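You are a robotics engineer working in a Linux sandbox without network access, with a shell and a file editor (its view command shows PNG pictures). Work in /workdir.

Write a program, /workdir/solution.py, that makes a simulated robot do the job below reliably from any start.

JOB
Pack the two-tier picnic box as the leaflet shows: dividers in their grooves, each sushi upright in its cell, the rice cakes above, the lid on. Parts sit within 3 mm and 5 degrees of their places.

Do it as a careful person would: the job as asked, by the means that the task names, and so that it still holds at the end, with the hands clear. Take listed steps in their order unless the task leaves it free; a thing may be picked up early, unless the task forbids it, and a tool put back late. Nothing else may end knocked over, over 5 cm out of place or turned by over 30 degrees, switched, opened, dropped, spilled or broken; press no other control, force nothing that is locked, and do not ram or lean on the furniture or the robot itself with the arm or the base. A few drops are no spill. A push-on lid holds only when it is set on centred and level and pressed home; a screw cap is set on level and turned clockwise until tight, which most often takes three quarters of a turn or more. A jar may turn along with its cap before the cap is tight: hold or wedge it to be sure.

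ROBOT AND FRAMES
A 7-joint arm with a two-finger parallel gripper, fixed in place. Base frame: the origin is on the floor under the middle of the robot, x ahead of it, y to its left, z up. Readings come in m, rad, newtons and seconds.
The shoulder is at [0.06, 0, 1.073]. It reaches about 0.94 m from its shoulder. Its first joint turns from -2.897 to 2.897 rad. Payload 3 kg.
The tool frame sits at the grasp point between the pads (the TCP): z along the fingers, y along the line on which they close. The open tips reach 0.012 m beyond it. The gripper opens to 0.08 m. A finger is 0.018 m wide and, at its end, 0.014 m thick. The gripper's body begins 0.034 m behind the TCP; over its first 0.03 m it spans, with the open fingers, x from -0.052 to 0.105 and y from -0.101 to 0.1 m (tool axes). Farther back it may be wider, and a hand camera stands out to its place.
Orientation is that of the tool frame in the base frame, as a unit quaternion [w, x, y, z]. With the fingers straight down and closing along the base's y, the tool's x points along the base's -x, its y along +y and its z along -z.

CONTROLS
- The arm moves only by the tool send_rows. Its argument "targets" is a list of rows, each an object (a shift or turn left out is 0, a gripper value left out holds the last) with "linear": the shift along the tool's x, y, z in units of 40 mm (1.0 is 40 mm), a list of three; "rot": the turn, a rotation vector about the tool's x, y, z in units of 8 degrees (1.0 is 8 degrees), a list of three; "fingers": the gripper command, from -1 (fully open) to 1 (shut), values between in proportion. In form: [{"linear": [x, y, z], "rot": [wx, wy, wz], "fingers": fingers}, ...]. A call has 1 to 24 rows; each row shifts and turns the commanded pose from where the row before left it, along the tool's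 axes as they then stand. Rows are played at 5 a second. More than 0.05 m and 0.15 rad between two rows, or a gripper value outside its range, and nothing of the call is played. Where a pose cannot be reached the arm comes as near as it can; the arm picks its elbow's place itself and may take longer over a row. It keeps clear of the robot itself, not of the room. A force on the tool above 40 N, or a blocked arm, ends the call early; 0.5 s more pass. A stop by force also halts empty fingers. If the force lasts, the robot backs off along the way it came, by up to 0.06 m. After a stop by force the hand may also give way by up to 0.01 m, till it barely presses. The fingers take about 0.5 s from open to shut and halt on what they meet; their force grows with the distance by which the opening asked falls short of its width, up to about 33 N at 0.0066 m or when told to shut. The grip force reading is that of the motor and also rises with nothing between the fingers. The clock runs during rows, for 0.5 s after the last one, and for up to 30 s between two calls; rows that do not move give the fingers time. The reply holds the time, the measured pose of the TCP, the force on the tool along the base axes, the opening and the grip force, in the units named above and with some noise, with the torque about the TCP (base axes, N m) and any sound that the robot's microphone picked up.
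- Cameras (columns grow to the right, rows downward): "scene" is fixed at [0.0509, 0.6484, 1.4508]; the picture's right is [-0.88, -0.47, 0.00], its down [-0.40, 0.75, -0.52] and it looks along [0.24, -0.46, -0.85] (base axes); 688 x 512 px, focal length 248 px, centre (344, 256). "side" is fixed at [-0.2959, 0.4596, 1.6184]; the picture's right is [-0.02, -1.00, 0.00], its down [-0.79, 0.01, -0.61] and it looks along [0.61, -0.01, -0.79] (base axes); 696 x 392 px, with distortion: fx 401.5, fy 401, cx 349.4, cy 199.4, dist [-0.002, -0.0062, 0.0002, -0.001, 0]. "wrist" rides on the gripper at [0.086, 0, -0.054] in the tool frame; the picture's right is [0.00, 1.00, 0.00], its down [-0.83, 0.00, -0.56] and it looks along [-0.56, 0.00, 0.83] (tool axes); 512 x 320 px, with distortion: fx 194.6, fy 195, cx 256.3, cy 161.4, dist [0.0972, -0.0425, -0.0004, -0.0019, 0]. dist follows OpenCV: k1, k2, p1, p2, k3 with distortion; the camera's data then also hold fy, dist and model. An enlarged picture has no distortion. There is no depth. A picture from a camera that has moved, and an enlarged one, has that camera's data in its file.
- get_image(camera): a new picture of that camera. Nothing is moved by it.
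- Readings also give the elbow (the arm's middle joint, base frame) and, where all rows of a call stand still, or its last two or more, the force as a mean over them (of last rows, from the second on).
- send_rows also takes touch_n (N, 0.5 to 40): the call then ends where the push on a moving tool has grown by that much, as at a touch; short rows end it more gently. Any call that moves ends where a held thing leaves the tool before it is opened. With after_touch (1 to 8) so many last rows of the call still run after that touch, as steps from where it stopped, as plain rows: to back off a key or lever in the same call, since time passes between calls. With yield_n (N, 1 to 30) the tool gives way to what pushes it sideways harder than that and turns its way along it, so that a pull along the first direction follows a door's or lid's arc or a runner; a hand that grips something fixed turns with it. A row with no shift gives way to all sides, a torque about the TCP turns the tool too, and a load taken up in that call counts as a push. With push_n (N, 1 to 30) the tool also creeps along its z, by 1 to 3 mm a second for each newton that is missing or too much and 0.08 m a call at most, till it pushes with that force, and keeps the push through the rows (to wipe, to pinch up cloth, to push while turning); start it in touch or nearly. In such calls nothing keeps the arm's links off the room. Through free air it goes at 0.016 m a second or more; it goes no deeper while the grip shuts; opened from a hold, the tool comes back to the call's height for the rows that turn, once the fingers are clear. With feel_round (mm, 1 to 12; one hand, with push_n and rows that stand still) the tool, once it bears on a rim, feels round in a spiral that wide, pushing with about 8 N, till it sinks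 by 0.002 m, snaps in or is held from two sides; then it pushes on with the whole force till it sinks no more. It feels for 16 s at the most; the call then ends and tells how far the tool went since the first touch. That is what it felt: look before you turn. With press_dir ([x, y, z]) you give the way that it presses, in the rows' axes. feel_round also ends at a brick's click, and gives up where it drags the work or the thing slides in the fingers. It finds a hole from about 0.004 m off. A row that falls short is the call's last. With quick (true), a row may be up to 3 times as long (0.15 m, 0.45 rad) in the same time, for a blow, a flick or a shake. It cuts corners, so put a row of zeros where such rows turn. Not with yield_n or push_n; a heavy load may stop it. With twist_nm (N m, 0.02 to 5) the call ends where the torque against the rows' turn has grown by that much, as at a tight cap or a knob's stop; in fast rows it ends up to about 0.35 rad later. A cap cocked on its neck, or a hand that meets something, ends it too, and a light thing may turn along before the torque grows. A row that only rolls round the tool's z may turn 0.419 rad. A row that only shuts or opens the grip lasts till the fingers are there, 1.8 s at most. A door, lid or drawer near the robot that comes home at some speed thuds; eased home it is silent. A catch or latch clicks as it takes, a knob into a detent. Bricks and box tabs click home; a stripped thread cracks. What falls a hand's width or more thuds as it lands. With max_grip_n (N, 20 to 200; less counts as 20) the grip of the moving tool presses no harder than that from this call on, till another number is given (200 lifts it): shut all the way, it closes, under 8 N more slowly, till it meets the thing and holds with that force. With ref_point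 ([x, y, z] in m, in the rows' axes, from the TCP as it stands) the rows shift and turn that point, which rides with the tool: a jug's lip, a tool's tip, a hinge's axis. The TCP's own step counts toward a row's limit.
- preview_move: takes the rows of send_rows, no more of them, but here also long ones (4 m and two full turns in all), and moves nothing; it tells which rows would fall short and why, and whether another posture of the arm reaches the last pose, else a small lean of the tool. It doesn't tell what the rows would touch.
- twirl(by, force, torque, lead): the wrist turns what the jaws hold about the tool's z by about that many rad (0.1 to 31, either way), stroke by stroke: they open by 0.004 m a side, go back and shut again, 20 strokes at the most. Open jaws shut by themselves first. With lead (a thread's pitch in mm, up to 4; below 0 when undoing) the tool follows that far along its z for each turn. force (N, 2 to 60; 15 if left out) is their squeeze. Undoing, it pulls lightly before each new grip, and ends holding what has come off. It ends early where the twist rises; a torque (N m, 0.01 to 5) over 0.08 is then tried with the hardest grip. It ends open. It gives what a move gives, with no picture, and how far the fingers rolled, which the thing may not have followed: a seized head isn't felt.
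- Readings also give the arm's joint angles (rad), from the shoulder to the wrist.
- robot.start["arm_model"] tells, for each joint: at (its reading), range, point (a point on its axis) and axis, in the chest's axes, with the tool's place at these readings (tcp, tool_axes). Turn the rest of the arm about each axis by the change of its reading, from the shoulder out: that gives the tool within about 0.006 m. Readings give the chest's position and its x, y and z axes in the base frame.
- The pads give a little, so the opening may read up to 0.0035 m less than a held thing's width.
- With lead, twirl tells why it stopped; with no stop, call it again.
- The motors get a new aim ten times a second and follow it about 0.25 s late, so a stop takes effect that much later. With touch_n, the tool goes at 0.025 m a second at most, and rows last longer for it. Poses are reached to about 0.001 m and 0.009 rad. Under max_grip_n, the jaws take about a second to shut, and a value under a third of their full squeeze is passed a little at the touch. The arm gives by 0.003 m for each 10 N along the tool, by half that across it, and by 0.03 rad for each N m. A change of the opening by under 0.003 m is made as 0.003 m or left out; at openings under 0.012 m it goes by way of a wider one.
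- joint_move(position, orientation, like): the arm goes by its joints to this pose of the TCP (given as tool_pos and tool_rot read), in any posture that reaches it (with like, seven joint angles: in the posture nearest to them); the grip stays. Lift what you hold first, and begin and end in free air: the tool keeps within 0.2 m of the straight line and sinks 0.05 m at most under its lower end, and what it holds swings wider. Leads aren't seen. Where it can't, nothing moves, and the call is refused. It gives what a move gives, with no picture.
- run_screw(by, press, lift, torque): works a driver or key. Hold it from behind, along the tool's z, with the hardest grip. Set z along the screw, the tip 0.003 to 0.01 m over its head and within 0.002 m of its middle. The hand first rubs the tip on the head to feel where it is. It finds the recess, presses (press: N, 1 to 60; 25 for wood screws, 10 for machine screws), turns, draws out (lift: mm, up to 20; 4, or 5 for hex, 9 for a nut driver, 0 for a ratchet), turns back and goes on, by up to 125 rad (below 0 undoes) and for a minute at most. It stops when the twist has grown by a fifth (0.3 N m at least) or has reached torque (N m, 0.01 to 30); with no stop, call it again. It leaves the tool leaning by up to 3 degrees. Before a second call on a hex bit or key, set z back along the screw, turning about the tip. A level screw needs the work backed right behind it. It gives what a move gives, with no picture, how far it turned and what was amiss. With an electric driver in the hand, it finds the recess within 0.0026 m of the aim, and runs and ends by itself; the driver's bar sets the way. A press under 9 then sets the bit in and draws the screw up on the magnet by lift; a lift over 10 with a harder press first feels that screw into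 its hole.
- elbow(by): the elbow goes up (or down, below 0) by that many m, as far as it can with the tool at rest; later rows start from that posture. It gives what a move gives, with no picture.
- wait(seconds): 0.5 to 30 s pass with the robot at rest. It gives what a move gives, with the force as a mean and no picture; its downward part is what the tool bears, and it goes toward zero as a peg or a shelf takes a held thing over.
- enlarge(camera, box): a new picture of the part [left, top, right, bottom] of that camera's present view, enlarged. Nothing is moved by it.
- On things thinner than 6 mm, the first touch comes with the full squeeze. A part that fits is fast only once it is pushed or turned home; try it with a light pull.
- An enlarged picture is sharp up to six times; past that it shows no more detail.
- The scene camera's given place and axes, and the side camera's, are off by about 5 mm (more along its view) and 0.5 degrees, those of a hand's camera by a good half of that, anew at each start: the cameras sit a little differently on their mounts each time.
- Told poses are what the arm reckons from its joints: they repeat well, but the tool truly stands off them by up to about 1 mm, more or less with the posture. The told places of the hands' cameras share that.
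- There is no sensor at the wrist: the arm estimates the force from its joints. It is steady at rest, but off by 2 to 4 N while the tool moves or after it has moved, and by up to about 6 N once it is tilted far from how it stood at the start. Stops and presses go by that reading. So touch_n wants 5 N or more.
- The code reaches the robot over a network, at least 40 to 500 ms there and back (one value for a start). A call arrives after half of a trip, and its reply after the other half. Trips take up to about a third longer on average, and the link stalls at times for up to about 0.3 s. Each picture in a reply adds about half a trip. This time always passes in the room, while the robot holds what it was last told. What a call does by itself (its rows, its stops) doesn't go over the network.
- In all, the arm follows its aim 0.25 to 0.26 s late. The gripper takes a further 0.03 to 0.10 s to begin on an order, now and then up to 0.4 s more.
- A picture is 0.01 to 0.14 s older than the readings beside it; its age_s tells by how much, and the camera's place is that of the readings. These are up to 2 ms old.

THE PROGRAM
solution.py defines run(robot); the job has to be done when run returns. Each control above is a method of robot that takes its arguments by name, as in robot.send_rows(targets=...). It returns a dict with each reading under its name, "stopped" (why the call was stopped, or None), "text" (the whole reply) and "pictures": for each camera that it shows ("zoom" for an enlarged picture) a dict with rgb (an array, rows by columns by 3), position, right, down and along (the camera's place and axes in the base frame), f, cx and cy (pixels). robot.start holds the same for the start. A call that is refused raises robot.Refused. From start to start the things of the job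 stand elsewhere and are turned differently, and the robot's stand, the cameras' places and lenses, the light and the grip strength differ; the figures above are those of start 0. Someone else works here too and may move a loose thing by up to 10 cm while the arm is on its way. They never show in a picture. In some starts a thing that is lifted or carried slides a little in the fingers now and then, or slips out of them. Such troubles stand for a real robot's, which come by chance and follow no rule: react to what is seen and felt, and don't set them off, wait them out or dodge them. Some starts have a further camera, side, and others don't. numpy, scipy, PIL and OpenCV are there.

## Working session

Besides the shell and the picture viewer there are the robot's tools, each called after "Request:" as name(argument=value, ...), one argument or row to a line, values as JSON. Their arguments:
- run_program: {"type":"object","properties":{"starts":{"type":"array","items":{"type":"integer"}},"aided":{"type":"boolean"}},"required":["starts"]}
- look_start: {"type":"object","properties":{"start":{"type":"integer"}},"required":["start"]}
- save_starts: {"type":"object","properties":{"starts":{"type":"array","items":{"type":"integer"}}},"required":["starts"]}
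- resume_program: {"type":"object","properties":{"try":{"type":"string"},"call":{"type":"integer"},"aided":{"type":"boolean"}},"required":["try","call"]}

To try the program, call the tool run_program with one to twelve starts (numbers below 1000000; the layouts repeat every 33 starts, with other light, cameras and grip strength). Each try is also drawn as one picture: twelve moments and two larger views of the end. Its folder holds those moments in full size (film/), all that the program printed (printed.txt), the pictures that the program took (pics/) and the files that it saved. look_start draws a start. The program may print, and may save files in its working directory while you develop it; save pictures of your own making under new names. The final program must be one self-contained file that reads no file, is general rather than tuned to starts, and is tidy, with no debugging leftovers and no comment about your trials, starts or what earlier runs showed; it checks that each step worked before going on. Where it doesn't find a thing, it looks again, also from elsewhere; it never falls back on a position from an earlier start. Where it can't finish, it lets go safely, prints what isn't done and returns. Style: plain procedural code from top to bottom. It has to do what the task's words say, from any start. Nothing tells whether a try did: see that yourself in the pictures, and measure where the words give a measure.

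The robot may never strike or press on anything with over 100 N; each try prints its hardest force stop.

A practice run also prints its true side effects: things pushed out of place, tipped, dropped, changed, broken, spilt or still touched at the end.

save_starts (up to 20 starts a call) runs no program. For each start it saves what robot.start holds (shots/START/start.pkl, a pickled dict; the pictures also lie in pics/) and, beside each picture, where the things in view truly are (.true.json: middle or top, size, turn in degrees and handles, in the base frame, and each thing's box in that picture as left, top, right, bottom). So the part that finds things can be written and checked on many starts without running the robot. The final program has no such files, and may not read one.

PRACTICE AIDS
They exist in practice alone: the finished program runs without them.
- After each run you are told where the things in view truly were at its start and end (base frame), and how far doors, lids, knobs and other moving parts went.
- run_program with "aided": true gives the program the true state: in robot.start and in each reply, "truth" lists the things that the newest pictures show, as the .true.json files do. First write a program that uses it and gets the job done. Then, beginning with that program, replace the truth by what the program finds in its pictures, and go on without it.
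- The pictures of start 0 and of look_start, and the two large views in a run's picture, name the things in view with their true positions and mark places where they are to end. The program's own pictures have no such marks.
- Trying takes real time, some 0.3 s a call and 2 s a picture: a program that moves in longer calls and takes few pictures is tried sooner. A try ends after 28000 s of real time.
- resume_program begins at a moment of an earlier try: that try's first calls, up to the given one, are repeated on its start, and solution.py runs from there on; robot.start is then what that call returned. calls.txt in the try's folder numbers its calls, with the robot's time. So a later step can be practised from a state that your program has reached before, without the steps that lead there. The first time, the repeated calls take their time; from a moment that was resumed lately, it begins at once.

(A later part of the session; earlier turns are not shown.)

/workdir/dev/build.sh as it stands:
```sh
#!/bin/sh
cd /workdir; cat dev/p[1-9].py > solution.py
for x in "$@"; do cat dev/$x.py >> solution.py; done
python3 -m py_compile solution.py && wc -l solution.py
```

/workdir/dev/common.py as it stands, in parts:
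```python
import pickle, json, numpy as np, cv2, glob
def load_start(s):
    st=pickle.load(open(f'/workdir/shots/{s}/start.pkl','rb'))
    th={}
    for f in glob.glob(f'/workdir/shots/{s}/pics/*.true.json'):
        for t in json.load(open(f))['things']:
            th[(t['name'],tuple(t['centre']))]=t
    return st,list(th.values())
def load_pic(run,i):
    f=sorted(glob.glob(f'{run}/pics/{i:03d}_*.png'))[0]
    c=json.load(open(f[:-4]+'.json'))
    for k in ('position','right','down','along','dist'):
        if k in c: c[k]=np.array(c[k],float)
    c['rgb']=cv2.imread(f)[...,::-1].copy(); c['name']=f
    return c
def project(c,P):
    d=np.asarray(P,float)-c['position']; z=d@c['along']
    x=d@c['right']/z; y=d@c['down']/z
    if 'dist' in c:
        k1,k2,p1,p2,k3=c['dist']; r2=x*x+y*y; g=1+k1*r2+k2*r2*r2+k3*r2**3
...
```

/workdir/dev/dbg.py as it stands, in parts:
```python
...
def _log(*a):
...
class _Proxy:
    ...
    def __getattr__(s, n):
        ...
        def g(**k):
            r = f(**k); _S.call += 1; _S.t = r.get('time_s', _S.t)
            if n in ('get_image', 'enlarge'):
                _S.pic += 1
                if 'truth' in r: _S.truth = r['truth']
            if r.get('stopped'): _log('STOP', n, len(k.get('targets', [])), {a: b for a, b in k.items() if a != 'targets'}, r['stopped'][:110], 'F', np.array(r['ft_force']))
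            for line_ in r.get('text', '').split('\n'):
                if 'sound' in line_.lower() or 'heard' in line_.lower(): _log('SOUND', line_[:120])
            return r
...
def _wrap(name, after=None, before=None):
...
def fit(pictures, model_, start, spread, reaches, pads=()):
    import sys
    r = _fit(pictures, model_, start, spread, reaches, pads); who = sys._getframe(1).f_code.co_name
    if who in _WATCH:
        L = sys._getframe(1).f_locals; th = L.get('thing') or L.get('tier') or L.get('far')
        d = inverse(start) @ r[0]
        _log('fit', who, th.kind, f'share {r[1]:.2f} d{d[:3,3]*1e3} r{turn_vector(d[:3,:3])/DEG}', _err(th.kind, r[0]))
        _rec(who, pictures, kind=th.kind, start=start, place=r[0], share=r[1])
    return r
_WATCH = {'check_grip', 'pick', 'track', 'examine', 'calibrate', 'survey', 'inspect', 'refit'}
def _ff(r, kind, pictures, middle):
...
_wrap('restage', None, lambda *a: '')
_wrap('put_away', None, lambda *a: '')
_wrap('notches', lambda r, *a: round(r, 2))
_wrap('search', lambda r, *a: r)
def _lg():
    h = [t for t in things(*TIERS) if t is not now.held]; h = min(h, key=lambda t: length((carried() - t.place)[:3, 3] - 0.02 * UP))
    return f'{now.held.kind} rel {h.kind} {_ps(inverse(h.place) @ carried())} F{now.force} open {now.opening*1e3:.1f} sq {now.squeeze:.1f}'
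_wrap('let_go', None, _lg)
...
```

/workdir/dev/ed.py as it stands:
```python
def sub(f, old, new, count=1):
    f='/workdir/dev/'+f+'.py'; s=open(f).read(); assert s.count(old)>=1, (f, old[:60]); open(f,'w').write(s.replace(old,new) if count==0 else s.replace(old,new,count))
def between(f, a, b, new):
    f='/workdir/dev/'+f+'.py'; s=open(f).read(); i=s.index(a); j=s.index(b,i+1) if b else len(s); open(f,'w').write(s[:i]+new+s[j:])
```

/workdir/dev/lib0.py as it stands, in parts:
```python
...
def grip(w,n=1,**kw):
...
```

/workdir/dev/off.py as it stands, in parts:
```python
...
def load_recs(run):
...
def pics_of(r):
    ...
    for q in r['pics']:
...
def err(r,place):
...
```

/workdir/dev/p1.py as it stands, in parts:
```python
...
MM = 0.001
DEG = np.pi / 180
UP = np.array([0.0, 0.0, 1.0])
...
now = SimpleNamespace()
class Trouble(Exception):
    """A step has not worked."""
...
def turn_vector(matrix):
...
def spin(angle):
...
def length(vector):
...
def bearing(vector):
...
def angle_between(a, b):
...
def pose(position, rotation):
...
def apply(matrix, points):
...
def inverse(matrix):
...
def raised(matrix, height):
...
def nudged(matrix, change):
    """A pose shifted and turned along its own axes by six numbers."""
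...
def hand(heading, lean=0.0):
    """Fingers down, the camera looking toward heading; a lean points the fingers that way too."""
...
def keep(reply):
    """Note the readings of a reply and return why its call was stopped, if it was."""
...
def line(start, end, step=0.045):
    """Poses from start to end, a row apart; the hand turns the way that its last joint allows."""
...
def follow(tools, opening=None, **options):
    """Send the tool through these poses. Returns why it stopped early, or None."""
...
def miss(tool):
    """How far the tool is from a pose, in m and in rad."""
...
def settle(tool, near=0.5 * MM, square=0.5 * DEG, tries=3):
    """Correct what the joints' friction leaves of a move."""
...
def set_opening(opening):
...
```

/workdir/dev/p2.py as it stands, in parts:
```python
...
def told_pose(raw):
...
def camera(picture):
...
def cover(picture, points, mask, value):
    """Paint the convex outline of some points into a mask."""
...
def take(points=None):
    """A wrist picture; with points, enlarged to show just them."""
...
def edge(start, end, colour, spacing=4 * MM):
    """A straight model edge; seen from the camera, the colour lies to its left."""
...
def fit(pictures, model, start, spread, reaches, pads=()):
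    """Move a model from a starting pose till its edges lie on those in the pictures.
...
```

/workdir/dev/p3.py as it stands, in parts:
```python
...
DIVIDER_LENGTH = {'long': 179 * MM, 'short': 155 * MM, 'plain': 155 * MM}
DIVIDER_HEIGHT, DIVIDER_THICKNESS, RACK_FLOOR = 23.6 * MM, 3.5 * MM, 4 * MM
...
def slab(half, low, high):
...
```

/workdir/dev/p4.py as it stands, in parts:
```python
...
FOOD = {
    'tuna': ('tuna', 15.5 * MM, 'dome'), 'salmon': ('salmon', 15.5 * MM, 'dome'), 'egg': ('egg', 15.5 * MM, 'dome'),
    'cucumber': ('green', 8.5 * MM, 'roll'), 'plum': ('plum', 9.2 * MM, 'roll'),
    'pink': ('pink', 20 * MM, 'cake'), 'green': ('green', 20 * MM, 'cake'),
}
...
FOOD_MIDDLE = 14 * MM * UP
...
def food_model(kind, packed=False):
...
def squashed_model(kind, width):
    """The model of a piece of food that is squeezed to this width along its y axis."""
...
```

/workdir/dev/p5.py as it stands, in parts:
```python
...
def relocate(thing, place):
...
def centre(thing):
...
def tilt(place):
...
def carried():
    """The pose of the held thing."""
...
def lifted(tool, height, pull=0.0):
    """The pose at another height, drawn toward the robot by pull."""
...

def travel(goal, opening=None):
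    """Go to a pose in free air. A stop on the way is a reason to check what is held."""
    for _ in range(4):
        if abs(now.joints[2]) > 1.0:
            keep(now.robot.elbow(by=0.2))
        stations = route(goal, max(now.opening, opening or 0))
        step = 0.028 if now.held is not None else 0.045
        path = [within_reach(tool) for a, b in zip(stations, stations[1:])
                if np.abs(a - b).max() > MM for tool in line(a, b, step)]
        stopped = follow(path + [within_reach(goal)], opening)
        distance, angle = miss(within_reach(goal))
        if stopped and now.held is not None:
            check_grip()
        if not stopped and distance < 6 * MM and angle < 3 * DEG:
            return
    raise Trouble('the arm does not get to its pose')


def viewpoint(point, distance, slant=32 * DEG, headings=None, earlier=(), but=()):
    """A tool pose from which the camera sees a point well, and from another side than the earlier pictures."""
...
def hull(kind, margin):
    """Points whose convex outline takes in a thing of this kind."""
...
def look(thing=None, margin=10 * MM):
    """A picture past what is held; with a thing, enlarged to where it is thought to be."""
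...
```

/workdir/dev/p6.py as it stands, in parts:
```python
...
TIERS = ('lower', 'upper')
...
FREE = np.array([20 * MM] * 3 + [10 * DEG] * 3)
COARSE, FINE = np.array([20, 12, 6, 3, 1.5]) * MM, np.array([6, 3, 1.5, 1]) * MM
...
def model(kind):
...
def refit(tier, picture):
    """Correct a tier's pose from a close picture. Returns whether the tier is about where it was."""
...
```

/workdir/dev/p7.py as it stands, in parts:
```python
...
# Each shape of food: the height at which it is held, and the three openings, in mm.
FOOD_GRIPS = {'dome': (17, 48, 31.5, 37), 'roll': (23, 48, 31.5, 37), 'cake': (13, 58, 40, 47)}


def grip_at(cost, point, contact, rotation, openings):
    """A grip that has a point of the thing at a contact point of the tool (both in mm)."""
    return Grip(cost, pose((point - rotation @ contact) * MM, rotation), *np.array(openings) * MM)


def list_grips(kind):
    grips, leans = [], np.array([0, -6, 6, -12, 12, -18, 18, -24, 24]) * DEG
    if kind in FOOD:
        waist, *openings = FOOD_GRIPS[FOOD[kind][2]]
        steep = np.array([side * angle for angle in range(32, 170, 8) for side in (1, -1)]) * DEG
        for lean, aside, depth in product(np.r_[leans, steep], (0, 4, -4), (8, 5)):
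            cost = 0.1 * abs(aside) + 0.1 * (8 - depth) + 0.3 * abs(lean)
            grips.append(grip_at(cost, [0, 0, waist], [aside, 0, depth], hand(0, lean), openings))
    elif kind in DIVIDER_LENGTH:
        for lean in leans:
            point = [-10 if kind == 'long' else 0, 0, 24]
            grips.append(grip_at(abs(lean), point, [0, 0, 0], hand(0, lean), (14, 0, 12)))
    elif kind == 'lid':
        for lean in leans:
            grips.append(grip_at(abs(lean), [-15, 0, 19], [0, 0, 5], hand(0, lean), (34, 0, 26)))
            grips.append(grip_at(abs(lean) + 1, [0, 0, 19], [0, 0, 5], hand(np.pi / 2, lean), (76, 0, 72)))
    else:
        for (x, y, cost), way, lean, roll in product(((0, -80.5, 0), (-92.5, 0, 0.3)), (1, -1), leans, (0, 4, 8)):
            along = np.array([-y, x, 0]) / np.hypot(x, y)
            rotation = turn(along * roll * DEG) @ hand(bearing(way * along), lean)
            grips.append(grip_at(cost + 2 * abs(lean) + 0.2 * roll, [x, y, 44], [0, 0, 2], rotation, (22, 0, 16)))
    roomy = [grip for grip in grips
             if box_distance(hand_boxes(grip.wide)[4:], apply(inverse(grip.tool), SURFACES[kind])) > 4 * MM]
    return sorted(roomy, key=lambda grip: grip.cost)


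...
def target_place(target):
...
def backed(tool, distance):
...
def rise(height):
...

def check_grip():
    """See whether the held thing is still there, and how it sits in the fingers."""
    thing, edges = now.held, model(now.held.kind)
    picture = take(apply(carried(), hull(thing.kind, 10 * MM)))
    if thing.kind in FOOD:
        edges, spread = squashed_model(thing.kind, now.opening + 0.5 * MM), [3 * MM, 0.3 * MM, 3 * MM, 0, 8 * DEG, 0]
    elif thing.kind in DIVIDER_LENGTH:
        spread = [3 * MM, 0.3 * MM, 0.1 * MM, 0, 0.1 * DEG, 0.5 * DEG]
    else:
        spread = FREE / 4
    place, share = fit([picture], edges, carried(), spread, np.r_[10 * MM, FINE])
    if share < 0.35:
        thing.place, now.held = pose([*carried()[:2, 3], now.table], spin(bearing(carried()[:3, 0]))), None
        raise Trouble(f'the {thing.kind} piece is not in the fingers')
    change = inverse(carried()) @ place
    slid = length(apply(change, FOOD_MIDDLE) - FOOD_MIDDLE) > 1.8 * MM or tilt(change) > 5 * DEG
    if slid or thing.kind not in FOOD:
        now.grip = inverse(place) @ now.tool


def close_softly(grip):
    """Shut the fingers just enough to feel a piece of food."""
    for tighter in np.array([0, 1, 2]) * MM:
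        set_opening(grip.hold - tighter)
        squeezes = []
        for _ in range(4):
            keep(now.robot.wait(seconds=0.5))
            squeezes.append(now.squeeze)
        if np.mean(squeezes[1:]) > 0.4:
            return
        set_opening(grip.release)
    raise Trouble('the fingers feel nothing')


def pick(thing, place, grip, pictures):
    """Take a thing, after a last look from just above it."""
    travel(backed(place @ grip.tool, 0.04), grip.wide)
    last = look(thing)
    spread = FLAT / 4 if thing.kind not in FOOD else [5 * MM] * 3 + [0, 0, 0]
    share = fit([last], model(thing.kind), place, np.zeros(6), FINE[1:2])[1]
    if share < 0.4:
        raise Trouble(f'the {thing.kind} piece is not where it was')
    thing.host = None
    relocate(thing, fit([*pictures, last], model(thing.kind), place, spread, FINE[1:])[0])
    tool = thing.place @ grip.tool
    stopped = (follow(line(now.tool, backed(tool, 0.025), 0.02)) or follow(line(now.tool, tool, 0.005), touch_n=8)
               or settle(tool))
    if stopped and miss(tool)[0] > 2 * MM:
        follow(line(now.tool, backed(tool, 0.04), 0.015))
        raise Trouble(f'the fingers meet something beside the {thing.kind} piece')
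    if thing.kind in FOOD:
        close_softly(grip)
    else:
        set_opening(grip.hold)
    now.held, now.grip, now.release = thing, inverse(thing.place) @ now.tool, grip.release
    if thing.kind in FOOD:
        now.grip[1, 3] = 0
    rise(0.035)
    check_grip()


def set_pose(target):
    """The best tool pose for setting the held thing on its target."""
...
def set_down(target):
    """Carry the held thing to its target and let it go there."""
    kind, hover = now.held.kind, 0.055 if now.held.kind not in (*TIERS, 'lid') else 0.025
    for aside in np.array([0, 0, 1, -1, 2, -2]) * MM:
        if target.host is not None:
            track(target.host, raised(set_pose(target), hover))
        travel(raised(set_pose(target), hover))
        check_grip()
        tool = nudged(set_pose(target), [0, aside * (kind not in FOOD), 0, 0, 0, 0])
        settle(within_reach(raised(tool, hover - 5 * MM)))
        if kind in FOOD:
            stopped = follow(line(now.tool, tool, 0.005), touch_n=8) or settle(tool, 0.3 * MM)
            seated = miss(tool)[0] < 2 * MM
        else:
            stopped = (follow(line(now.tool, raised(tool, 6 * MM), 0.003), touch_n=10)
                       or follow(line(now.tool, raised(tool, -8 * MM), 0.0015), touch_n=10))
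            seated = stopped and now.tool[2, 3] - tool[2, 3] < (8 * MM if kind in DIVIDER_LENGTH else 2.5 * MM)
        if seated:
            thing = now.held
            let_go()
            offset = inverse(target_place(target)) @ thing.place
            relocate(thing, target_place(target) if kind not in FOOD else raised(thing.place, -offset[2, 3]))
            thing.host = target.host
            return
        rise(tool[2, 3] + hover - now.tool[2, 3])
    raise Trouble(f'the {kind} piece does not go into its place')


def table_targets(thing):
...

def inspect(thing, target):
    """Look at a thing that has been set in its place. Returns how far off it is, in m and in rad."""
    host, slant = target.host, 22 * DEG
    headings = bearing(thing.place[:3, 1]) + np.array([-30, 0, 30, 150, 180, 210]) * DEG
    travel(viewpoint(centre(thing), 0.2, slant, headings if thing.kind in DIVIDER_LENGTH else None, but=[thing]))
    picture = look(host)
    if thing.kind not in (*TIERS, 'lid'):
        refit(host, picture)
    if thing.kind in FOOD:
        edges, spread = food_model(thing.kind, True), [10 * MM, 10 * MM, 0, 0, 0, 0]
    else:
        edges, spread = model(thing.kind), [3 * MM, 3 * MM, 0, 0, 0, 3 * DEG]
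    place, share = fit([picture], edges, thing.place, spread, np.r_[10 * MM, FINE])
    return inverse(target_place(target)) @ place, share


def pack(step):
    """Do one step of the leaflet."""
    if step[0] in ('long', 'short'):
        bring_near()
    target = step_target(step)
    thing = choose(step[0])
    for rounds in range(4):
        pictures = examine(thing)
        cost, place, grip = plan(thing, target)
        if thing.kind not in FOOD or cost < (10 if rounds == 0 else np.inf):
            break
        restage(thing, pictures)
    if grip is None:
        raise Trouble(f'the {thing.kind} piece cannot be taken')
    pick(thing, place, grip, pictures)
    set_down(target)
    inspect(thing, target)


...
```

```bash
cd /workdir && grep -n "short" runs/015_start2/log.txt | head -3 | cut -c1-150; for r in 015_start2 015_start16; do awk '/====.*short/{f=1} /====.*tuna/{f=0} f' runs/$r/log.txt | grep -v "notches\|plan" | cut -c1-190 | head -36; echo; done
```

```text
6:[  63.6 c37 p19]  find_dividers -> ['long', 'long', 'short', 'short', 'plain'] (0.3s)
26:      short [529.  317.  743.5] y135.0 t0.0 d0.566
27:      short [509.2 297.2 743.5] y135.0 t0.0 d0.539
[ 169.8 c108 p38] pack ==================== ('short', 'lower', -30, 0, 8, 90)
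[ 172.4 c110 p39]   fit examine short share 0.87 d[-0.4  0.2 -0. ] r[-0.  0. -0.] ERR[ 0.4 -0.2 -0.7] tilt0 dyaw-0.0
[ 176.9 c112 p40]   fit pick short share 0.98 d[ 0. -0. -0.] r[0. 0. 0.] ERR[ 0.4 -0.2 -0.7] tilt0 dyaw-0.0
[ 176.9 c112 p40]   fit pick short share 0.80 d[ 0.3 -0.4  0. ] r[0.  0.  0.2] ERR[ 0.3 -0.7 -0.7] tilt0 dyaw0.2
[ 185.0 c120 p41]   fit check_grip short share 0.98 d[-0.3 -0.3  0. ] r[ 0.  -0.   0.3] ERR[ 0.2  0.4 -0.2] tilt0 dyaw0.3
[ 185.0 c120 p41]  pick -> opening 3.2 squeeze 31.2 (0.1s)
[ 188.9 c122 p42]   fit refit lower share 0.59 d[-0.   0.5  0. ] r[ 0. -0.  0.] ERR[ 0.7  0.7 -2.4] tilt0 dyaw-0.1
[ 190.1 c124 p43]   fit check_grip short share 0.97 d[-0.1 -0.2  0. ] r[ 0.  -0.  -0.1] ERR[ 0.6 -0.5 -1.1] tilt0 dyaw0.0
[ 199.2 c129 p43]   STOP send_rows 12 {'touch_n': 10} stopped in row 10: the force on the tool changed by as much as was asked; the commanded pose now lies on the r F [ 1.8 -1.3  1.5]
[ 199.2 c129 p43]   let_go short rel lower [-29.9   0.5   9.9] y90.0 t0.1 F[ 1.8 -1.3  1.5] open 3.2 sq 31.6
[ 207.0 c134 p44]   fit refit lower share 0.56 d[ 0.3 -0.9  0. ] r[ 0.  -0.  -0.3] ERR[ 0.4 -1.2 -2.3] tilt0 dyaw-0.3
[ 207.0 c134 p44]   fit inspect short share 0.87 d[ 0.9 -0.7 -0. ] r[-0.   0.   0.1] ERR[ 1.  -1.  -2.5] tilt0 dyaw-0.2
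[ 207.0 c134 p44]  inspect -> [ 0.9 -0.7 -0. ] y0.1 t0.0 share 0.87 (0.1s)
[ 207.0 c134 p44] pack ==================== ('short', 'lower', 30, 0, 8, 90)
[ 210.2 c136 p45]   fit examine short share 0.87 d[-0.4  0.  -0. ] r[-0. -0.  0.] ERR[ 0.3 -0.3 -0.7] tilt0 dyaw-0.0
[ 214.8 c138 p46]   fit pick short share 1.00 d[ 0. -0.  0.] r[ 0. -0.  0.] ERR[ 0.3 -0.3 -0.7] tilt0 dyaw-0.0
[ 214.8 c138 p46]   fit pick short share 0.81 d[ 0.3 -0.4  0. ] r[0.  0.  0.2] ERR[ 0.2 -0.8 -0.7] tilt0 dyaw0.1
[ 221.3 c144 p47]   fit check_grip short share 0.99 d[-0.1  0.1  0. ] r[-0. -0. -0.] ERR[-0.3 -0.4 -0.9] tilt0 dyaw0.2
[ 221.3 c144 p47]  pick -> opening 3.2 squeeze 30.3 (0.1s)
[ 225.2 c146 p48]   fit refit lower share 0.59 d[2.1 1.3 0. ] r[-0.   0.   0.1] ERR[ 2.8 -1.7 -2.3] tilt0 dyaw-0.2
[ 226.3 c148 p49]   fit check_grip short share 0.92 d[-0.6 -0.1  0. ] r[0. 0. 0.] ERR[ 0.2 -0.6 -1.1] tilt0 dyaw-0.0
[ 235.2 c153 p49]   STOP send_rows 12 {'touch_n': 10} stopped in row 8: the force on the tool changed by as much as was asked; the commanded pose now lies on the ro F [0.4 0.  3.5]
[ 235.2 c153 p49]   let_go short rel lower [29.9 -0.2  9.5] y90.4 t0.1 F[0.4 0.  3.5] open 3.4 sq 31.1
[ 243.5 c158 p50]   fit refit lower share 0.57 d[-0.4  0.6  0. ] r[0.  0.  0.6] ERR[ 0.9 -1.  -2.3] tilt0 dyaw0.4
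[ 243.5 c158 p50]   fit inspect short share 0.91 d[ 1.   0.9 -0. ] r[ 0.   0.  -0.1] ERR[ 0.7  0.7 -2.5] tilt0 dyaw0.4
[ 243.5 c158 p50]  inspect -> [ 1.   0.9 -0. ] y-0.1 t0.0 share 0.91 (0.1s)

[ 177.5 c106 p42] pack ==================== ('short', 'lower', -30, 0, 8, 90)
[ 180.1 c108 p43]   fit examine short share 0.85 d[-0.1  0.1  0. ] r[-0.  0.  0.] ERR[-1.6  0.3 -1.8] tilt0 dyaw-0.2
[ 184.9 c110 p44]   fit pick short share 0.90 d[0. 0. 0.] r[-0. -0.  0.] ERR[-1.6  0.3 -1.8] tilt0 dyaw-0.2
[ 184.9 c110 p44]   fit pick short share 0.88 d[-0.  0.  0.] r[0. 0. 0.] ERR[-1.6  0.4 -1.8] tilt0 dyaw-0.2
[ 193.8 c118 p45]   fit check_grip short share 0.94 d[0.6 0.1 0. ] r[-0.   0.  -0.2] ERR[-0.6 -0.6 -1.3] tilt1 dyaw-0.4
[ 193.8 c118 p45]  pick -> opening 3.4 squeeze 25.3 (0.1s)
[ 198.0 c120 p46]   fit refit lower share 0.85 d[-0.1  0.5  0. ] r[-0.  -0.  -0.2] ERR[-2.   1.  -0.9] tilt0 dyaw-0.6
[ 199.4 c122 p47]   fit check_grip short share 0.96 d[-0.7 -0.1  0. ] r[ 0.  0. -0.] ERR[-1.3  0.8 -1.8] tilt1 dyaw0.4
[ 209.3 c127 p47]   STOP send_rows 12 {'touch_n': 10} stopped in row 11: the force on the tool changed by as much as was asked; the commanded pose now lies on the r F [-1.7 -1.1  2.8]
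[ 209.3 c127 p47]   let_go short rel lower [-30.3   0.3   7.2] y90.1 t0.1 F[-1.7 -1.1  2.8] open 3.4 sq 24.7
[ 217.6 c132 p48]   fit refit lower share 0.91 d[-1.8 -0.8  0. ] r[ 0.   0.  -0.1] ERR[-2.8  0.7 -0.8] tilt0 dyaw-0.6
[ 217.6 c132 p48]   fit inspect short share 0.91 d[0.4 0.5 0. ] r[-0.  0.  0.] ERR[-2.8  0.7 -1. ] tilt0 dyaw-0.6
[ 217.6 c132 p48]  inspect -> [0.4 0.5 0. ] y0.0 t0.0 share 0.91 (0.1s)
[ 217.6 c132 p48] pack ==================== ('short', 'lower', 30, 0, 8, 90)
[ 221.0 c134 p49]   fit examine short share 0.84 d[ 0.2 -0.1  0. ] r[-0.  0.  0.] ERR[-1.8  0.4 -1.8] tilt0 dyaw-0.2
[ 225.8 c136 p50]   fit pick short share 0.88 d[ 0. -0.  0.] r[ 0. -0. -0.] ERR[-1.8  0.4 -1.8] tilt0 dyaw-0.2
[ 225.8 c136 p50]   fit pick short share 0.87 d[-0.  -0.3  0. ] r[ 0.  -0.  -0.1] ERR[-2.1  0.3 -1.8] tilt0 dyaw-0.3
[ 234.9 c144 p51]   fit check_grip short share 0.96 d[0.  0.3 0. ] r[-0.   0.  -0.4] ERR[-1.8  0.2 -1.1] tilt1 dyaw-0.8
[ 234.9 c144 p51]  pick -> opening 3.4 squeeze 24.9 (0.1s)
[ 239.1 c146 p52]   fit refit lower share 0.87 d[1.  1.4 0. ] r[-0.   0.   0.2] ERR[-1.1  0.9 -0.8] tilt0 dyaw-0.4
[ 240.4 c148 p53]   fit check_grip short share 0.90 d[-1.2 -0.1  0. ] r[ 0. -0. -0.] ERR[-3.  -0.4 -1.1] tilt1 dyaw-0.3
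[ 246.2 c151 p53]   STOP send_rows 17 {'touch_n': 10} stopped in row 15: the force on the tool changed by as much as was asked; the commanded pose now lies on the r F [-1.  -0.9  0.6]
[ 249.0 c154 p54]   fit refit lower share 0.85 d[ 0. -0.  0.] r[-0.  0. -0.] ERR[-1.1  0.8 -0.8] tilt0 dyaw-0.4
[ 250.4 c156 p55]   fit check_grip short share 1.00 d[ 3.   0.1 -0. ] r[-0. -0. -0.] ERR[-0.9  0.5 -2.3] tilt16 dyaw-0.7
[ 257.3 c160 p55]   STOP send_rows 17 {'touch_n': 10} stopped in row 16: the force on the tool changed by as much as was asked; the commanded pose now lies on the r F [-0.9 -1.9  1.3]
[ 260.1 c163 p56]   fit refit lower share 0.85 d[-0.2 -0.5  0. ] r[-0.   0.  -0.2] ERR[-1.6  0.6 -0.8] tilt0 dyaw0.4
[ 261.4 c165 p57]   fit check_grip short share 0.98 d[-0. -0. -0.] r[ 0. -0. -0.] ERR[-0.6  0.9 -2.5] tilt13 dyaw-0.3
[ 268.6 c169 p57]   STOP send_rows 17 {'touch_n': 10} stopped in row 17: the force on the tool changed by as much as was asked; the commanded pose now lies on the r F [-2.3 -2.5 -0.2]
[ 271.3 c172 p58]   fit refit lower share 0.87 d[-0.7 -0.3 -0. ] r[-0.   0.  -0.3] ERR[-1.3  1.  -0.8] tilt0 dyaw0.1
[ 272.7 c174 p59]   fit check_grip short share 0.98 d[ 0.2 -0.1  0. ] r[ 0. -0. -0.] ERR[-0.4  1.2 -2.7] tilt9 dyaw-0.2
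[ 279.8 c178 p59]   STOP send_rows 17 {'touch_n': 10} stopped in row 17: the force on the tool changed by as much as was asked; the commanded pose now lies on the r F [-3.4 -1.5  1.2]
[ 282.6 c181 p60]   fit refit lower share 0.83 d[ 0.6 -0.3  0. ] r[-0.   0.   0.1] ERR[-1.   0.3 -0.8] tilt0 dyaw0.1
[ 284.0 c183 p61]   fit check_grip short share 1.00 d[-0.1 -0.   0. ] r[ 0.  -0.  -0.1] ERR[-0.8  0.9 -2. ] tilt9 dyaw-0.1
[ 291.4 c187 p61]   STOP send_rows 17 {'touch_n': 10} stopped in row 17: the force on the tool changed by as much as was asked; the commanded pose now lies on the r F [-0.2 -2.7  1.1]
[ 294.4 c190 p62]   fit refit lower share 0.84 d[-1.3 -0.7  0. ] r[-0.   0.  -0.5] ERR[-1.4  0.8 -0.8] tilt0 dyaw-0.4
[ 295.7 c192 p63]   fit check_grip short share 0.98 d[-0.4 -0.   0. ] r[0.  0.  0.1] ERR[-0.5  0.5 -2.3] tilt7 dyaw0.0
```

```bash
cd /workdir && python3 dev/vr.py 015_start16 2 x1.5 51 52 53 55
```

```text
(no output)
```

View /workdir/tmp/m.png

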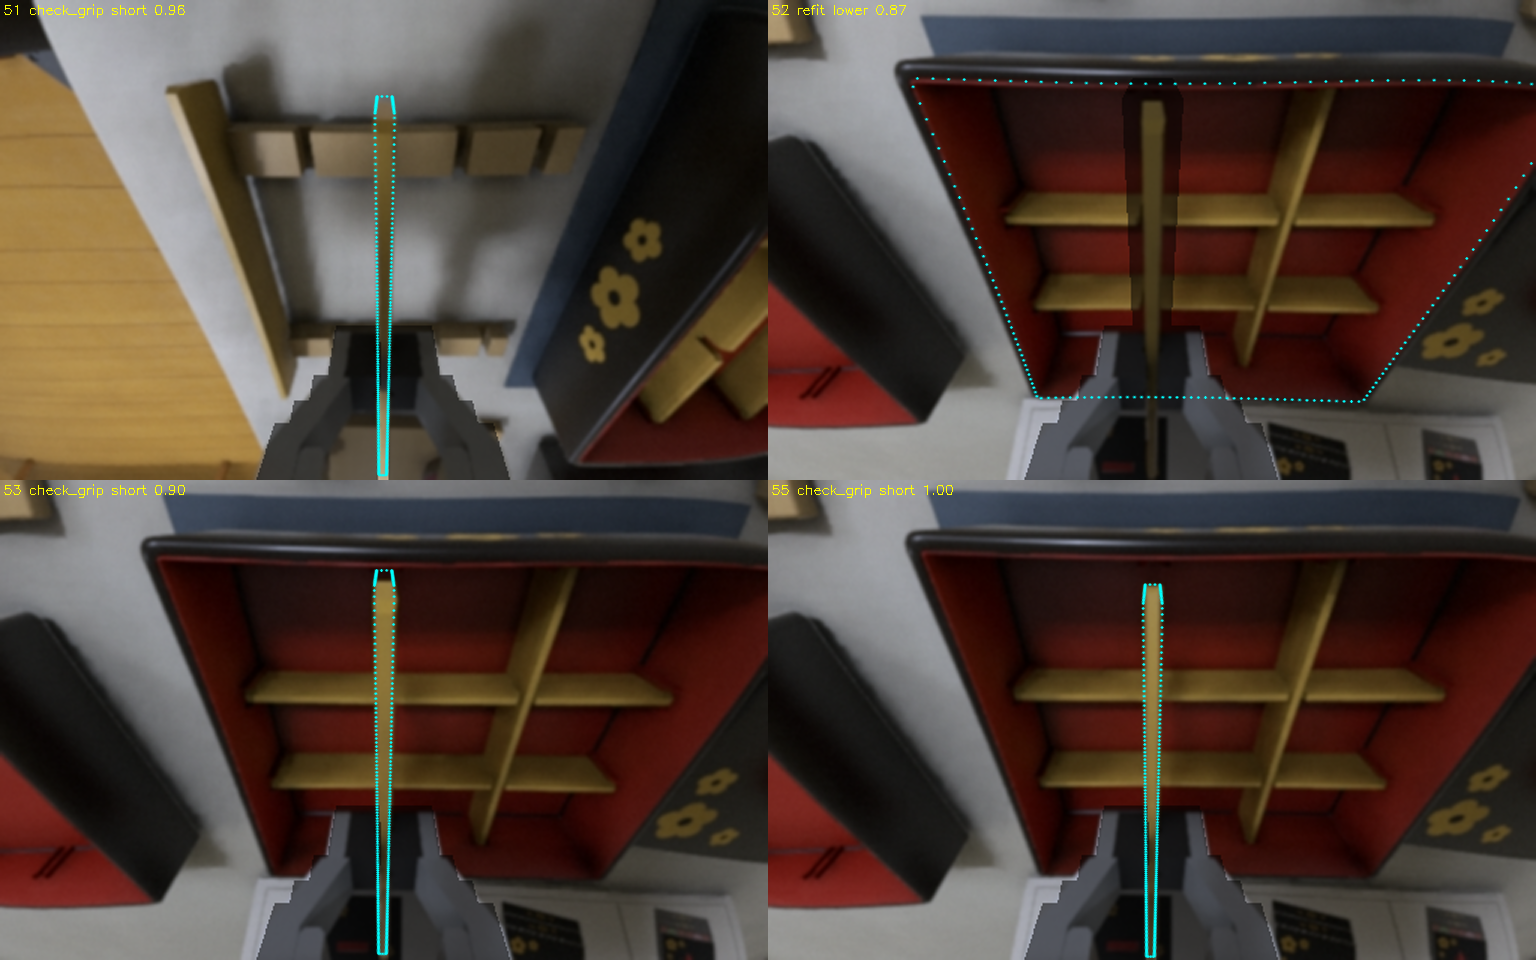

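```bash
cd /workdir && cat > tmp/t30.py <<'E'
import sys; sys.path.insert(0,'/workdir/dev')
from off import *
for s in range(0,20,2):
    d=pickle.load(open(f'/workdir/shots/{s}/start.pkl','rb')); keep(d); r=d['pictures']['wrist']
    m=inverse(now.tool)@told_pose(r); print(s,np.round(m[:3,3]*1e3,1),round(np.degrees(np.arccos(m[2,2])),1),round(r['f']),r['rgb'].shape, end=' | ')
print()
R=load_recs('015_start16')
for r in R:
    if r['tag']=='check_grip' and r['kind'] in DIVIDER_LENGTH:
        p=pics_of(r); e=err(r,r['place'])
        pl,sh=fit(p,model(r['kind']),r['start'],[3*MM,0.3*MM,2*MM,0,8*DEG,0.5*DEG],np.r_[10*MM,FINE,MM,MM])
        d=inverse(r['start'])@pl
        print(p[0].n,r['kind'],'true tilt',e[1]['tilt'],np.round(d[:3,3]*1e3,1),np.round(turn_vector(d[:3,:3])/DEG,1),round(sh,2))
E
python3 tmp/t30.py
```

```text
0 [ 86.4  -0.7 -54.2] 34.2 195 (320, 512, 3) | 2 [ 85.9   0.9 -54.4] 34.3 195 (320, 512, 3) | 4 [ 85.5   0.5 -54.2] 34.2 195 (320, 512, 3) | 6 [ 87.   -0.3 -54.3] 34.2 195 (320, 512, 3) | 8 [ 86.1  -1.3 -54.6] 34.2 195 (320, 512, 3) | 10 [ 86.    0.7 -53.9] 34.1 195 (320, 512, 3) | 12 [ 87.1   0.2 -54.2] 34.2 195 (320, 512, 3) | 14 [ 85.6   0.8 -54.6] 34.1 195 (320, 512, 3) | 16 [ 87.4  -0.3 -54. ] 34.2 195 (320, 512, 3) | 18 [ 86.3   0.5 -54.1] 34.3 195 (320, 512, 3) | 
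33 long true tilt 0 [0.  0.  0.3] [ 0.   2.  -0.3] 1.0
35 long true tilt 2 [-1.3  0.   0.6] [ 0.   3.7 -0.1] 1.0
39 long true tilt 1 [ 1.2 -0.  -0.1] [ 0.  -0.6  0.1] 0.95
41 long true tilt 1 [-1.7 -0.   0.7] [ 0.   5.  -0.1] 0.98
45 short true tilt 1 [0.2 0.1 0.3] [ 0.   1.4 -0.2] 0.95
47 short true tilt 1 [-0.7 -0.1  1.5] [ 0.   1.3 -0. ] 0.91
51 short true tilt 1 [-0.6  0.4  0.1] [-0.  -0.1 -0.4] 0.85
53 short true tilt 1 [ 0.1 -0.1  1.8] [0.  1.7 0. ] 0.98
55 short true tilt 16 [ 2.3  0.1 -0.3] [-0. -3. -0.] 0.91
57 short true tilt 13 [-0.6 -0.  -0.1] [ 0.  -3.7 -0.1] 0.92
59 short true tilt 9 [ 0.3 -0.1  0.2] [ 0. -1. -0.] 0.99
61 short true tilt 9 [ 0.  -0.   0.2] [ 0.  -0.6 -0.1] 1.0
63 short true tilt 7 [-0.5 -0.   0.3] [0.  0.  0.1] 0.98
```

```bash
cd /workdir
cat > tmp/e1.py <<'E'
import sys; sys.path.insert(0,'/workdir/dev')
from ed import *
sub('p7',"FOOD_GRIPS = {'dome': (17, 48, 31.5, 37), 'roll': (23, 48, 31.5, 37), 'cake': (13, 58, 40, 47)}",
        "FOOD_GRIPS = {'dome': (14, 48, 31, 37), 'roll': (20, 48, 31, 37), 'cake': (10, 58, 39.5, 47)}")
sub('p7',"point = [-10 if kind == 'long' else 0, 0, 24]","point = [CAMERA_ASIDE - DIVIDER_LENGTH[kind] / 2 / MM, 0, 24]")
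sub('p7',"\n\n\ndef grip_at(","\n\n# A divider is held this far (mm) from one end, which then lies right under the camera.\nCAMERA_ASIDE = 86\n\n\ndef grip_at(")
between('p7',"def check_grip():","def pick(",'''def check_grip():
    """See whether the held thing is still there, and how it sits in the fingers."""
    thing, edges = now.held, model(now.held.kind)
    picture = take(apply(carried(), hull(thing.kind, 10 * MM)))
    if thing.kind in FOOD:
        edges, spread = squashed_model(thing.kind, now.opening + 0.5 * MM), [3 * MM, 0.3 * MM, 3 * MM, 0, 8 * DEG, 0]
    elif thing.kind in DIVIDER_LENGTH:
        spread = [0, 0.3 * MM, 0, 0, 0, 0.5 * DEG]
    else:
        spread = FREE / 4
    place, share = fit([picture], edges, carried(), spread, np.r_[10 * MM, FINE])
    if share < 0.35 or now.opening < MM:
        fallen = pose([*carried()[:2, 3], min(thing.place[2, 3], now.table + 2 * MM)], spin(bearing(carried()[:3, 0])))
        relocate(thing, fallen)
        now.held = None
        raise Trouble(f'the {thing.kind} piece is not in the fingers')
    change = inverse(carried()) @ place
    slid = length(apply(change, FOOD_MIDDLE) - FOOD_MIDDLE) > 1.8 * MM or tilt(change) > 5 * DEG
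    if slid or thing.kind not in FOOD:
        now.grip = inverse(place) @ now.tool


def match_end(tier):
    """Measure the held divider's near end against the tier's wall beneath it."""
    side = np.sign(apply(now.grip, now.mount[:3, 3])[0])
    end, across = np.array([side * DIVIDER_LENGTH[now.held.kind] / 2, 0, DIVIDER_HEIGHT - 2 * MM]), side * np.array([0, MM, 0])
    picture = take(apply(carried(), end + slab([18 * MM] * 2, -35 * MM, 0)))
    place = fit([picture], lambda eye: [edge(end - across, end + across, 'yellowness', 0.1 * MM)], carried(),
                [5 * MM, 0, 0, 0, 0, 0], FINE)[0]
    now.grip = inverse(place) @ now.tool
    cover(picture, apply(place, hull(now.held.kind, MM)), picture.open_view, 0)
    relocate(tier, fit([picture], tier_edges, tier.place, [2 * MM, 2 * MM, 0, 0, 0, 0], FINE[1:])[0])


def square_up():
    """Stand the held divider on its rack again, which levels it in the fingers."""
    tool = now.held.place @ now.grip
    travel(raised(tool, 0.05))
    follow(line(now.tool, raised(tool, -2 * MM), 0.004), touch_n=10)
    rise(0.05)


def close_softly(grip):
    """Shut the fingers just enough to feel a piece of food."""
    for tighter in np.array([0, 0.3, 0.6]) * MM:
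        if tighter:
            set_opening(grip.release)
        set_opening(grip.hold - tighter)
        squeezes = []
        for _ in range(3):
            keep(now.robot.wait(seconds=0.5))
            squeezes.append(now.squeeze)
        if now.opening < grip.hold + 0.7 * MM or np.mean(squeezes) > 0.6:
            return


''')
sub('p7','''    stopped = (follow(line(now.tool, backed(tool, 0.025), 0.02)) or follow(line(now.tool, tool, 0.005), touch_n=8)
               or settle(tool))
    if stopped and miss(tool)[0] > 2 * MM:
''','''    touch = 8 + 10 * angle_between(tool[:3, 2], -UP)
    if not follow(line(now.tool, backed(tool, 0.025), 0.02)) and not follow(line(now.tool, tool, 0.005), touch_n=touch):
        settle(tool)
    if miss(tool)[0] > 2 * MM:
''')
sub('p7','''        check_grip()
        tool = nudged(set_pose(target)''','''        check_grip()
        if kind in DIVIDER_LENGTH and target.host is not None:
            match_end(target.host)
        tool = nudged(set_pose(target)''')
sub('p7','''        rise(tool[2, 3] + hover - now.tool[2, 3])
''','''        rise(tool[2, 3] + hover - now.tool[2, 3])
        if kind in DIVIDER_LENGTH:
            square_up()
''')
between('p7',"def inspect(","def pack(",'''def inspect(thing, target):
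    """Look at a thing that has been set in its place. Returns how far off it is, in m and in rad."""
    host, slant = target.host, 15 * DEG
    headings = bearing(thing.place[:3, 1]) + np.array([-30, 0, 30, 150, 180, 210]) * DEG
    travel(viewpoint(centre(thing), 0.17 if thing.kind in FOOD else 0.22, slant,
                     headings if thing.kind in DIVIDER_LENGTH else None, but=[thing]))
    picture = look(host)
    if thing.kind not in (*TIERS, 'lid'):
        refit(host, picture)
    if thing.kind in FOOD:
        picture = look(thing, 14 * MM)
        edges, spread = food_model(thing.kind, True), [10 * MM, 10 * MM, 0, 0, 0, 0]
    else:
        edges, spread = model(thing.kind), [3 * MM, 3 * MM, 0, 0, 0, 3 * DEG]
    place, share = fit([picture], edges, thing.place, spread, np.r_[10 * MM, FINE])
    return inverse(target_place(target)) @ place, share


''')
sub('p5','''def travel(goal, opening=None):
    """Go to a pose in free air. A stop on the way is a reason to check what is held."""
    for _ in range(4):
        if abs(now.joints[2]) > 1.0:
            keep(now.robot.elbow(by=0.2))
''','''def unwind():
    """High over the table, bring the arm back to its plain posture with the elbow up."""
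    heading = bearing(now.tool[:3, 3] - now.shoulder)
    high = pose([*(now.shoulder + 0.45 * spin(heading)[:, 0])[:2], now.table + 0.42], hand(heading))
    follow(line(now.tool, lifted(now.tool, high[2, 3])) + line(lifted(now.tool, high[2, 3]), high))
    keep(now.robot.joint_move(position=high[:3, 3].tolist(), like=[heading, -0.3, 0, 2.2, 0, 1.0, 0],
                              orientation=np.roll(Rotation.from_matrix(high[:3, :3]).as_quat(), 1).tolist()))


def travel(goal, opening=None):
    """Go to a pose in free air. A stop on the way is a reason to check what is held."""
    for _ in range(4):
        if abs(now.joints[2]) > 0.8:
            keep(now.robot.elbow(by=0.2))
        if abs(now.joints[2]) > 1.4:
            unwind()
''')
# dbg
s=open('/workdir/dev/dbg.py').read()
s=s.replace("_WATCH = {","_WATCH = {'match_end', ")
s=s.replace("th = L.get('thing') or L.get('tier') or L.get('far')","th = L.get('thing') or (now.held if who == 'match_end' and spread[1] == 0 else None) or L.get('tier') or L.get('far')")
s=s.replace("            if r.get('stopped'): _log(","            if n in ('elbow', 'joint_move'): _log('POSTURE', n, now.joints, np.array(r['joint angles']))\n            if 'out of reach' in r.get('text', ''): _log('SHORT', r['text'].split('out of reach')[1][:130].replace('\\n', ' '))\n            if r.get('stopped'): _log(")
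s=s.replace("_wrap('put_away'","_wrap('square_up', None, lambda *a: ''); _wrap('put_away'")
s=s.replace("def _lg():\n","def _lg():\n    _S.j3 = 0\n")
open('/workdir/dev/dbg.py','w').write(s)
E
python3 tmp/e1.py && dev/build.sh dbg && cat tmp/t20.py | head -50
```

```text
1835 solution.py
import sys; sys.path.insert(0,'dev')
t0=__import__('time').time()
from off import *
print('load',time.time()-t0,{k:len(v) for k,v in GRIPS.items()})
def world(s):
    st,th=load_start(s); keep(st); now.shoulder=np.array(st['chest position'])+st['arm_model']['point'][0]; now.table=.74; now.held=None; now.things=[]
    for t in th:
        k=[k for k in SURFACES if k in t['name']]
        if not k or any(length(centre(o)-t['centre'])<.01 for o in now.things): continue
        k=k[0]; now.things.append(Thing(k,pose(np.array(t['centre'])-extent(k).mean(0),spin(t['yaw']*DEG))))
    pl=things('plain')[0]; lg=things('long')[0]; P=facing(pl.place,centre(lg)-centre(pl)); O=P@pose([0,.233,-.004],np.eye(3))
    u,v=np.meshgrid(np.arange(-.23,.23,.008),np.arange(0,.31,.008)); u=u.ravel(); v=v.ravel()
    now.leaflet=apply(O,np.c_[u,.14+v*.5,v*.866]); rail=sheet_points([9*MM,72*MM],16*MM,4*MM)
    now.rails=apply(O,np.vstack([rail+[sd*.056,-.177,0] for sd in(1,-1)]))
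    lo=things('lower')[0]; lo.place=facing(lo.place,centre(lo)-now.shoulder)
if __name__=='__main__':
  for s in map(int,sys.argv[1:]):
    world(s); o=[]; t0=time.time(); d=length((centre(things('lower')[0])-now.shoulder)[:2])
    for st in STEPS:
        tg=step_target(st); k=st[0]
        if not loose(k): now.things.append(Thing(k,pose(now.shoulder*[1,1,0]+[.45,-.3,.74],np.eye(3))))
        th=min(loose(k),key=lambda t:length(centre(t)-now.shoulder)); c,p,g=plan(th,tg)
        o.append(f"{k[:2]}{c:.1f}"+(f"/{np.degrees(angle_between(g.tool[:3,2],-UP)):.0f}" if g else ''))
        th.place=target_place(tg); th.host=tg.host
    print(s,f'd{d:.3f}',*o,f'{time.time()-t0:.0f}s',flush=True)
```

```bash
cd /workdir && python3 - <<'E'
import sys; sys.path.insert(0,'/workdir/dev')
from ed import *
between('p7',"def close_softly(","def pick(",'''def close_softly(grip):
    """Shut the fingers just enough to bear a piece of food."""
    for _ in range(4):
        set_opening(grip.hold)
        keep(now.robot.wait(seconds=0.5))
        if now.opening < grip.hold + 0.7 * MM:
            return
        set_opening(grip.release)
    raise Trouble('the fingers do not shut as asked')


''')
E
dev/build.sh dbg; nproc; for g in "0 1 2 3 4" "5 6 7 8 9" "10 11 12 13 14" "15 16 17 18 19"; do OMP_NUM_THREADS=1 python3 tmp/t20.py $g > "tmp/o_${g%% *}.txt" & done; wait; cat tmp/o_0.txt tmp/o_5.txt tmp/o_10.txt tmp/o_15.txt | grep -v load | cut -c1-230
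```

```text
1832 solution.py
2
0 d0.682 lo0.3/0 lo0.3/0 sh0.1/0 sh0.1/0 tu5.5/6 tu5.5/6 sa5.5/6 sa5.7/6 pl2.3/0 cu2.4/0 cu4.2/18 eg3.8/0 eg3.8/0 up0.4/0 pl0.1/0 pi0.3/6 pi0.3/6 gr0.3/6 gr0.3/6 li1.3/6 51s
1 d0.593 lo0.0/0 lo0.0/0 sh0.1/0 sh0.1/0 tu5.5/6 tu5.5/6 sa5.6/6 sa5.7/6 pl2.3/0 cu2.3/0 cu2.3/0 eg3.9/0 eg3.9/0 up0.0/0 pl0.1/0 pi0.4/6 pi0.3/6 gr0.3/6 gr0.4/6 li0.2/0 60s
2 d0.782 loinf lo0.2/0 sh0.3/6 sh0.4/6 tu5.5/6 tu6.7/18 sa9.2/18 sa5.6/6 pl2.6/0 cu2.6/0 cu2.9/6 eg5.4/18 eg3.8/0 up0.7/0 pl0.3/6 pi1.3/12 pi0.3/6 gr1.5/12 gr0.3/6 li0.7/0 41s
3 d0.686 lo0.1/0 lo0.1/0 sh0.2/0 sh0.2/0 tu5.5/6 tu5.5/6 sa5.5/6 sa5.5/6 pl2.3/0 cu2.3/0 cu2.3/0 eg3.9/0 eg3.9/0 up0.1/0 pl0.2/0 pi0.3/6 pi0.3/6 gr0.3/6 gr0.3/6 li0.3/6 60s
4 d0.620 lo0.3/0 lo0.3/0 sh0.1/0 sh0.1/0 tu5.5/6 tu5.5/6 sa5.6/6 sa5.6/6 pl2.3/0 cu2.5/0 cu2.4/0 eg3.9/0 eg3.9/0 up0.3/0 pl0.1/0 pi0.4/6 pi0.3/6 gr0.3/6 gr0.4/6 li0.3/0 47s
5 d0.633 lo0.2/0 lo0.2/0 sh0.3/0 sh0.2/0 tu6.5/12 tu5.7/6 sa5.6/12 sa5.5/6 pl2.3/0 cu2.3/0 cu2.3/0 eg3.9/0 eg3.9/0 up0.2/0 pl0.2/0 pi0.3/6 pi0.4/6 gr0.4/6 gr0.3/6 li0.2/0 64s
6 d0.786 lo0.4/6 lo0.4/6 sh0.3/0 shinf tu5.6/6 tu10.5/32 sa5.5/6 sa9.1/32 pl2.7/6 cu2.3/0 cu4.5/18 eg4.6/0 eg8.4/32 up0.4/6 pl0.7/0 pi0.3/6 pi0.3/6 gr7.2/12 gr3.3/18 li0.6/6 48s
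7 d0.740 lo0.2/0 lo0.1/0 sh0.1/0 sh0.1/0 tu5.5/6 tu5.6/12 sa5.6/6 sa5.6/6 pl2.3/0 cu2.7/6 cu3.8/12 eg4.2/6 eg3.8/0 up0.4/0 pl0.1/0 pi0.3/6 pi0.2/6 gr0.2/6 gr0.4/6 li0.3/0 46s
8 d0.749 lo0.2/0 lo0.0/0 sh0.2/0 sh0.2/0 tu5.6/6 tu5.8/12 sa5.7/6 sainf pl2.3/0 cu2.3/0 cu2.3/0 eg4.5/6 eg3.9/0 up2.2/13 pl0.2/0 pi0.4/6 pi0.3/6 gr0.4/6 gr0.4/6 li0.1/0 35s
9 d0.603 lo0.1/0 lo0.1/0 sh0.3/0 sh0.1/0 tu5.5/6 tu5.5/6 sa5.6/6 sa5.6/6 pl2.3/0 cu2.3/0 cu2.3/0 eg3.8/0 eg3.9/0 up0.1/0 pl0.1/0 pi0.4/6 pi0.2/6 gr0.2/6 gr0.4/6 li0.2/0 56s
10 d0.653 lo0.0/0 lo0.0/0 sh0.1/0 sh0.1/0 tu5.5/6 tu5.5/6 sa5.6/6 sa5.6/6 pl2.3/0 cu2.3/0 cu2.3/0 eg3.9/0 eg3.9/0 up0.0/0 pl0.1/0 pi0.4/6 pi0.3/6 gr0.3/6 gr0.4/6 li0.3/0 57s
11 d0.735 lo0.3/6 lo0.3/6 sh0.2/0 sh0.2/0 tu5.5/6 tu5.6/6 sa5.6/6 sa7.7/24 pl2.3/0 cu2.3/0 cu3.3/12 eg4.2/6 eg3.9/0 up0.2/0 pl0.1/0 pi0.4/6 pi0.3/6 gr0.3/6 gr0.4/6 li1.3/6 37s
12 d0.721 lo0.1/0 lo0.1/0 sh0.0/0 sh0.0/0 tu5.7/6 tu5.7/6 sa5.6/6 sa5.8/6 pl2.3/0 cu2.6/0 cu2.4/0 eg3.8/0 eg5.0/12 up0.3/0 pl0.0/0 pi0.3/6 pi0.4/6 gr0.4/6 gr0.3/6 li0.2/0 48s
13 d0.652 lo0.2/0 lo0.0/0 sh0.1/0 sh0.1/0 tu5.5/6 tu5.5/6 sa5.6/6 sa5.6/6 pl2.3/0 cu2.3/0 cu2.3/0 eg3.9/0 eg4.6/6 up0.0/0 pl0.1/0 pi0.4/6 pi0.3/6 gr0.3/6 gr0.4/6 li0.2/0 64s
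14 d0.773 loinf lo0.4/0 sh0.5/0 sh0.4/0 tu5.5/6 tu6.1/12 sa6.6/18 sa5.6/6 pl2.4/0 cu2.9/6 cu2.3/0 eg5.2/12 eg4.5/6 up1.4/6 pl0.3/0 pi1.2/12 pi0.3/6 gr0.8/6 gr0.4/6 li2.6/18 39s
15 d0.714 lo0.0/0 lo0.0/0 sh0.1/0 sh0.1/0 tu5.5/6 tu5.5/6 sa5.6/6 sa5.6/6 pl2.3/0 cu2.3/0 cu2.3/0 eg3.9/0 eg3.9/0 up1.1/12 pl0.1/0 pi0.4/6 pi0.3/6 gr0.3/6 gr0.4/6 li0.1/0 50s
16 d0.740 lo0.1/0 lo0.1/0 sh0.1/0 sh0.1/0 tu5.5/6 tu5.7/12 sa5.6/6 sa5.6/6 pl2.3/0 cu2.3/0 cu2.3/0 eg4.3/6 eg4.3/6 up0.6/6 pl0.1/0 pi0.4/6 pi0.3/6 gr0.3/6 gr0.4/6 li0.1/0 45s
17 d0.731 lo0.2/0 lo0.2/0 sh0.1/0 sh0.1/0 tu5.6/6 tu5.6/6 sa5.5/6 sa5.5/6 pl2.3/0 cu2.4/0 cu2.4/0 eg4.1/0 eg8.2/32 up0.5/0 pl0.1/0 pi0.3/6 pi0.3/6 gr0.3/6 gr0.3/6 li0.2/0 48s
18 d0.753 loinf lo1.6/0 sh0.2/0 sh0.2/0 tu5.5/6 tu5.8/12 sa5.8/12 sa6.0/6 pl2.3/0 cu2.3/0 cu2.3/0 eg4.7/6 eg4.0/0 up0.3/0 pl0.2/0 pi0.5/6 pi0.3/6 gr0.4/6 gr0.4/6 li0.4/0 43s
19 d0.764 loinf lo0.3/6 sh0.3/0 sh0.3/0 tu5.5/6 tu6.1/12 sa7.1/12 sa5.6/6 pl2.3/0 cu2.3/0 cu2.3/0 eg4.9/12 eg3.9/0 up0.5/0 pl0.2/0 pi0.7/6 pi0.3/6 gr0.8/6 gr0.4/6 li0.8/6 46s
```

```bash
cd /workdir && sed -i 's/cost < (10 if rounds == 0/cost < (11 if rounds == 0/' dev/p7.py && dev/build.sh dbg
```

```text
1832 solution.py
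```

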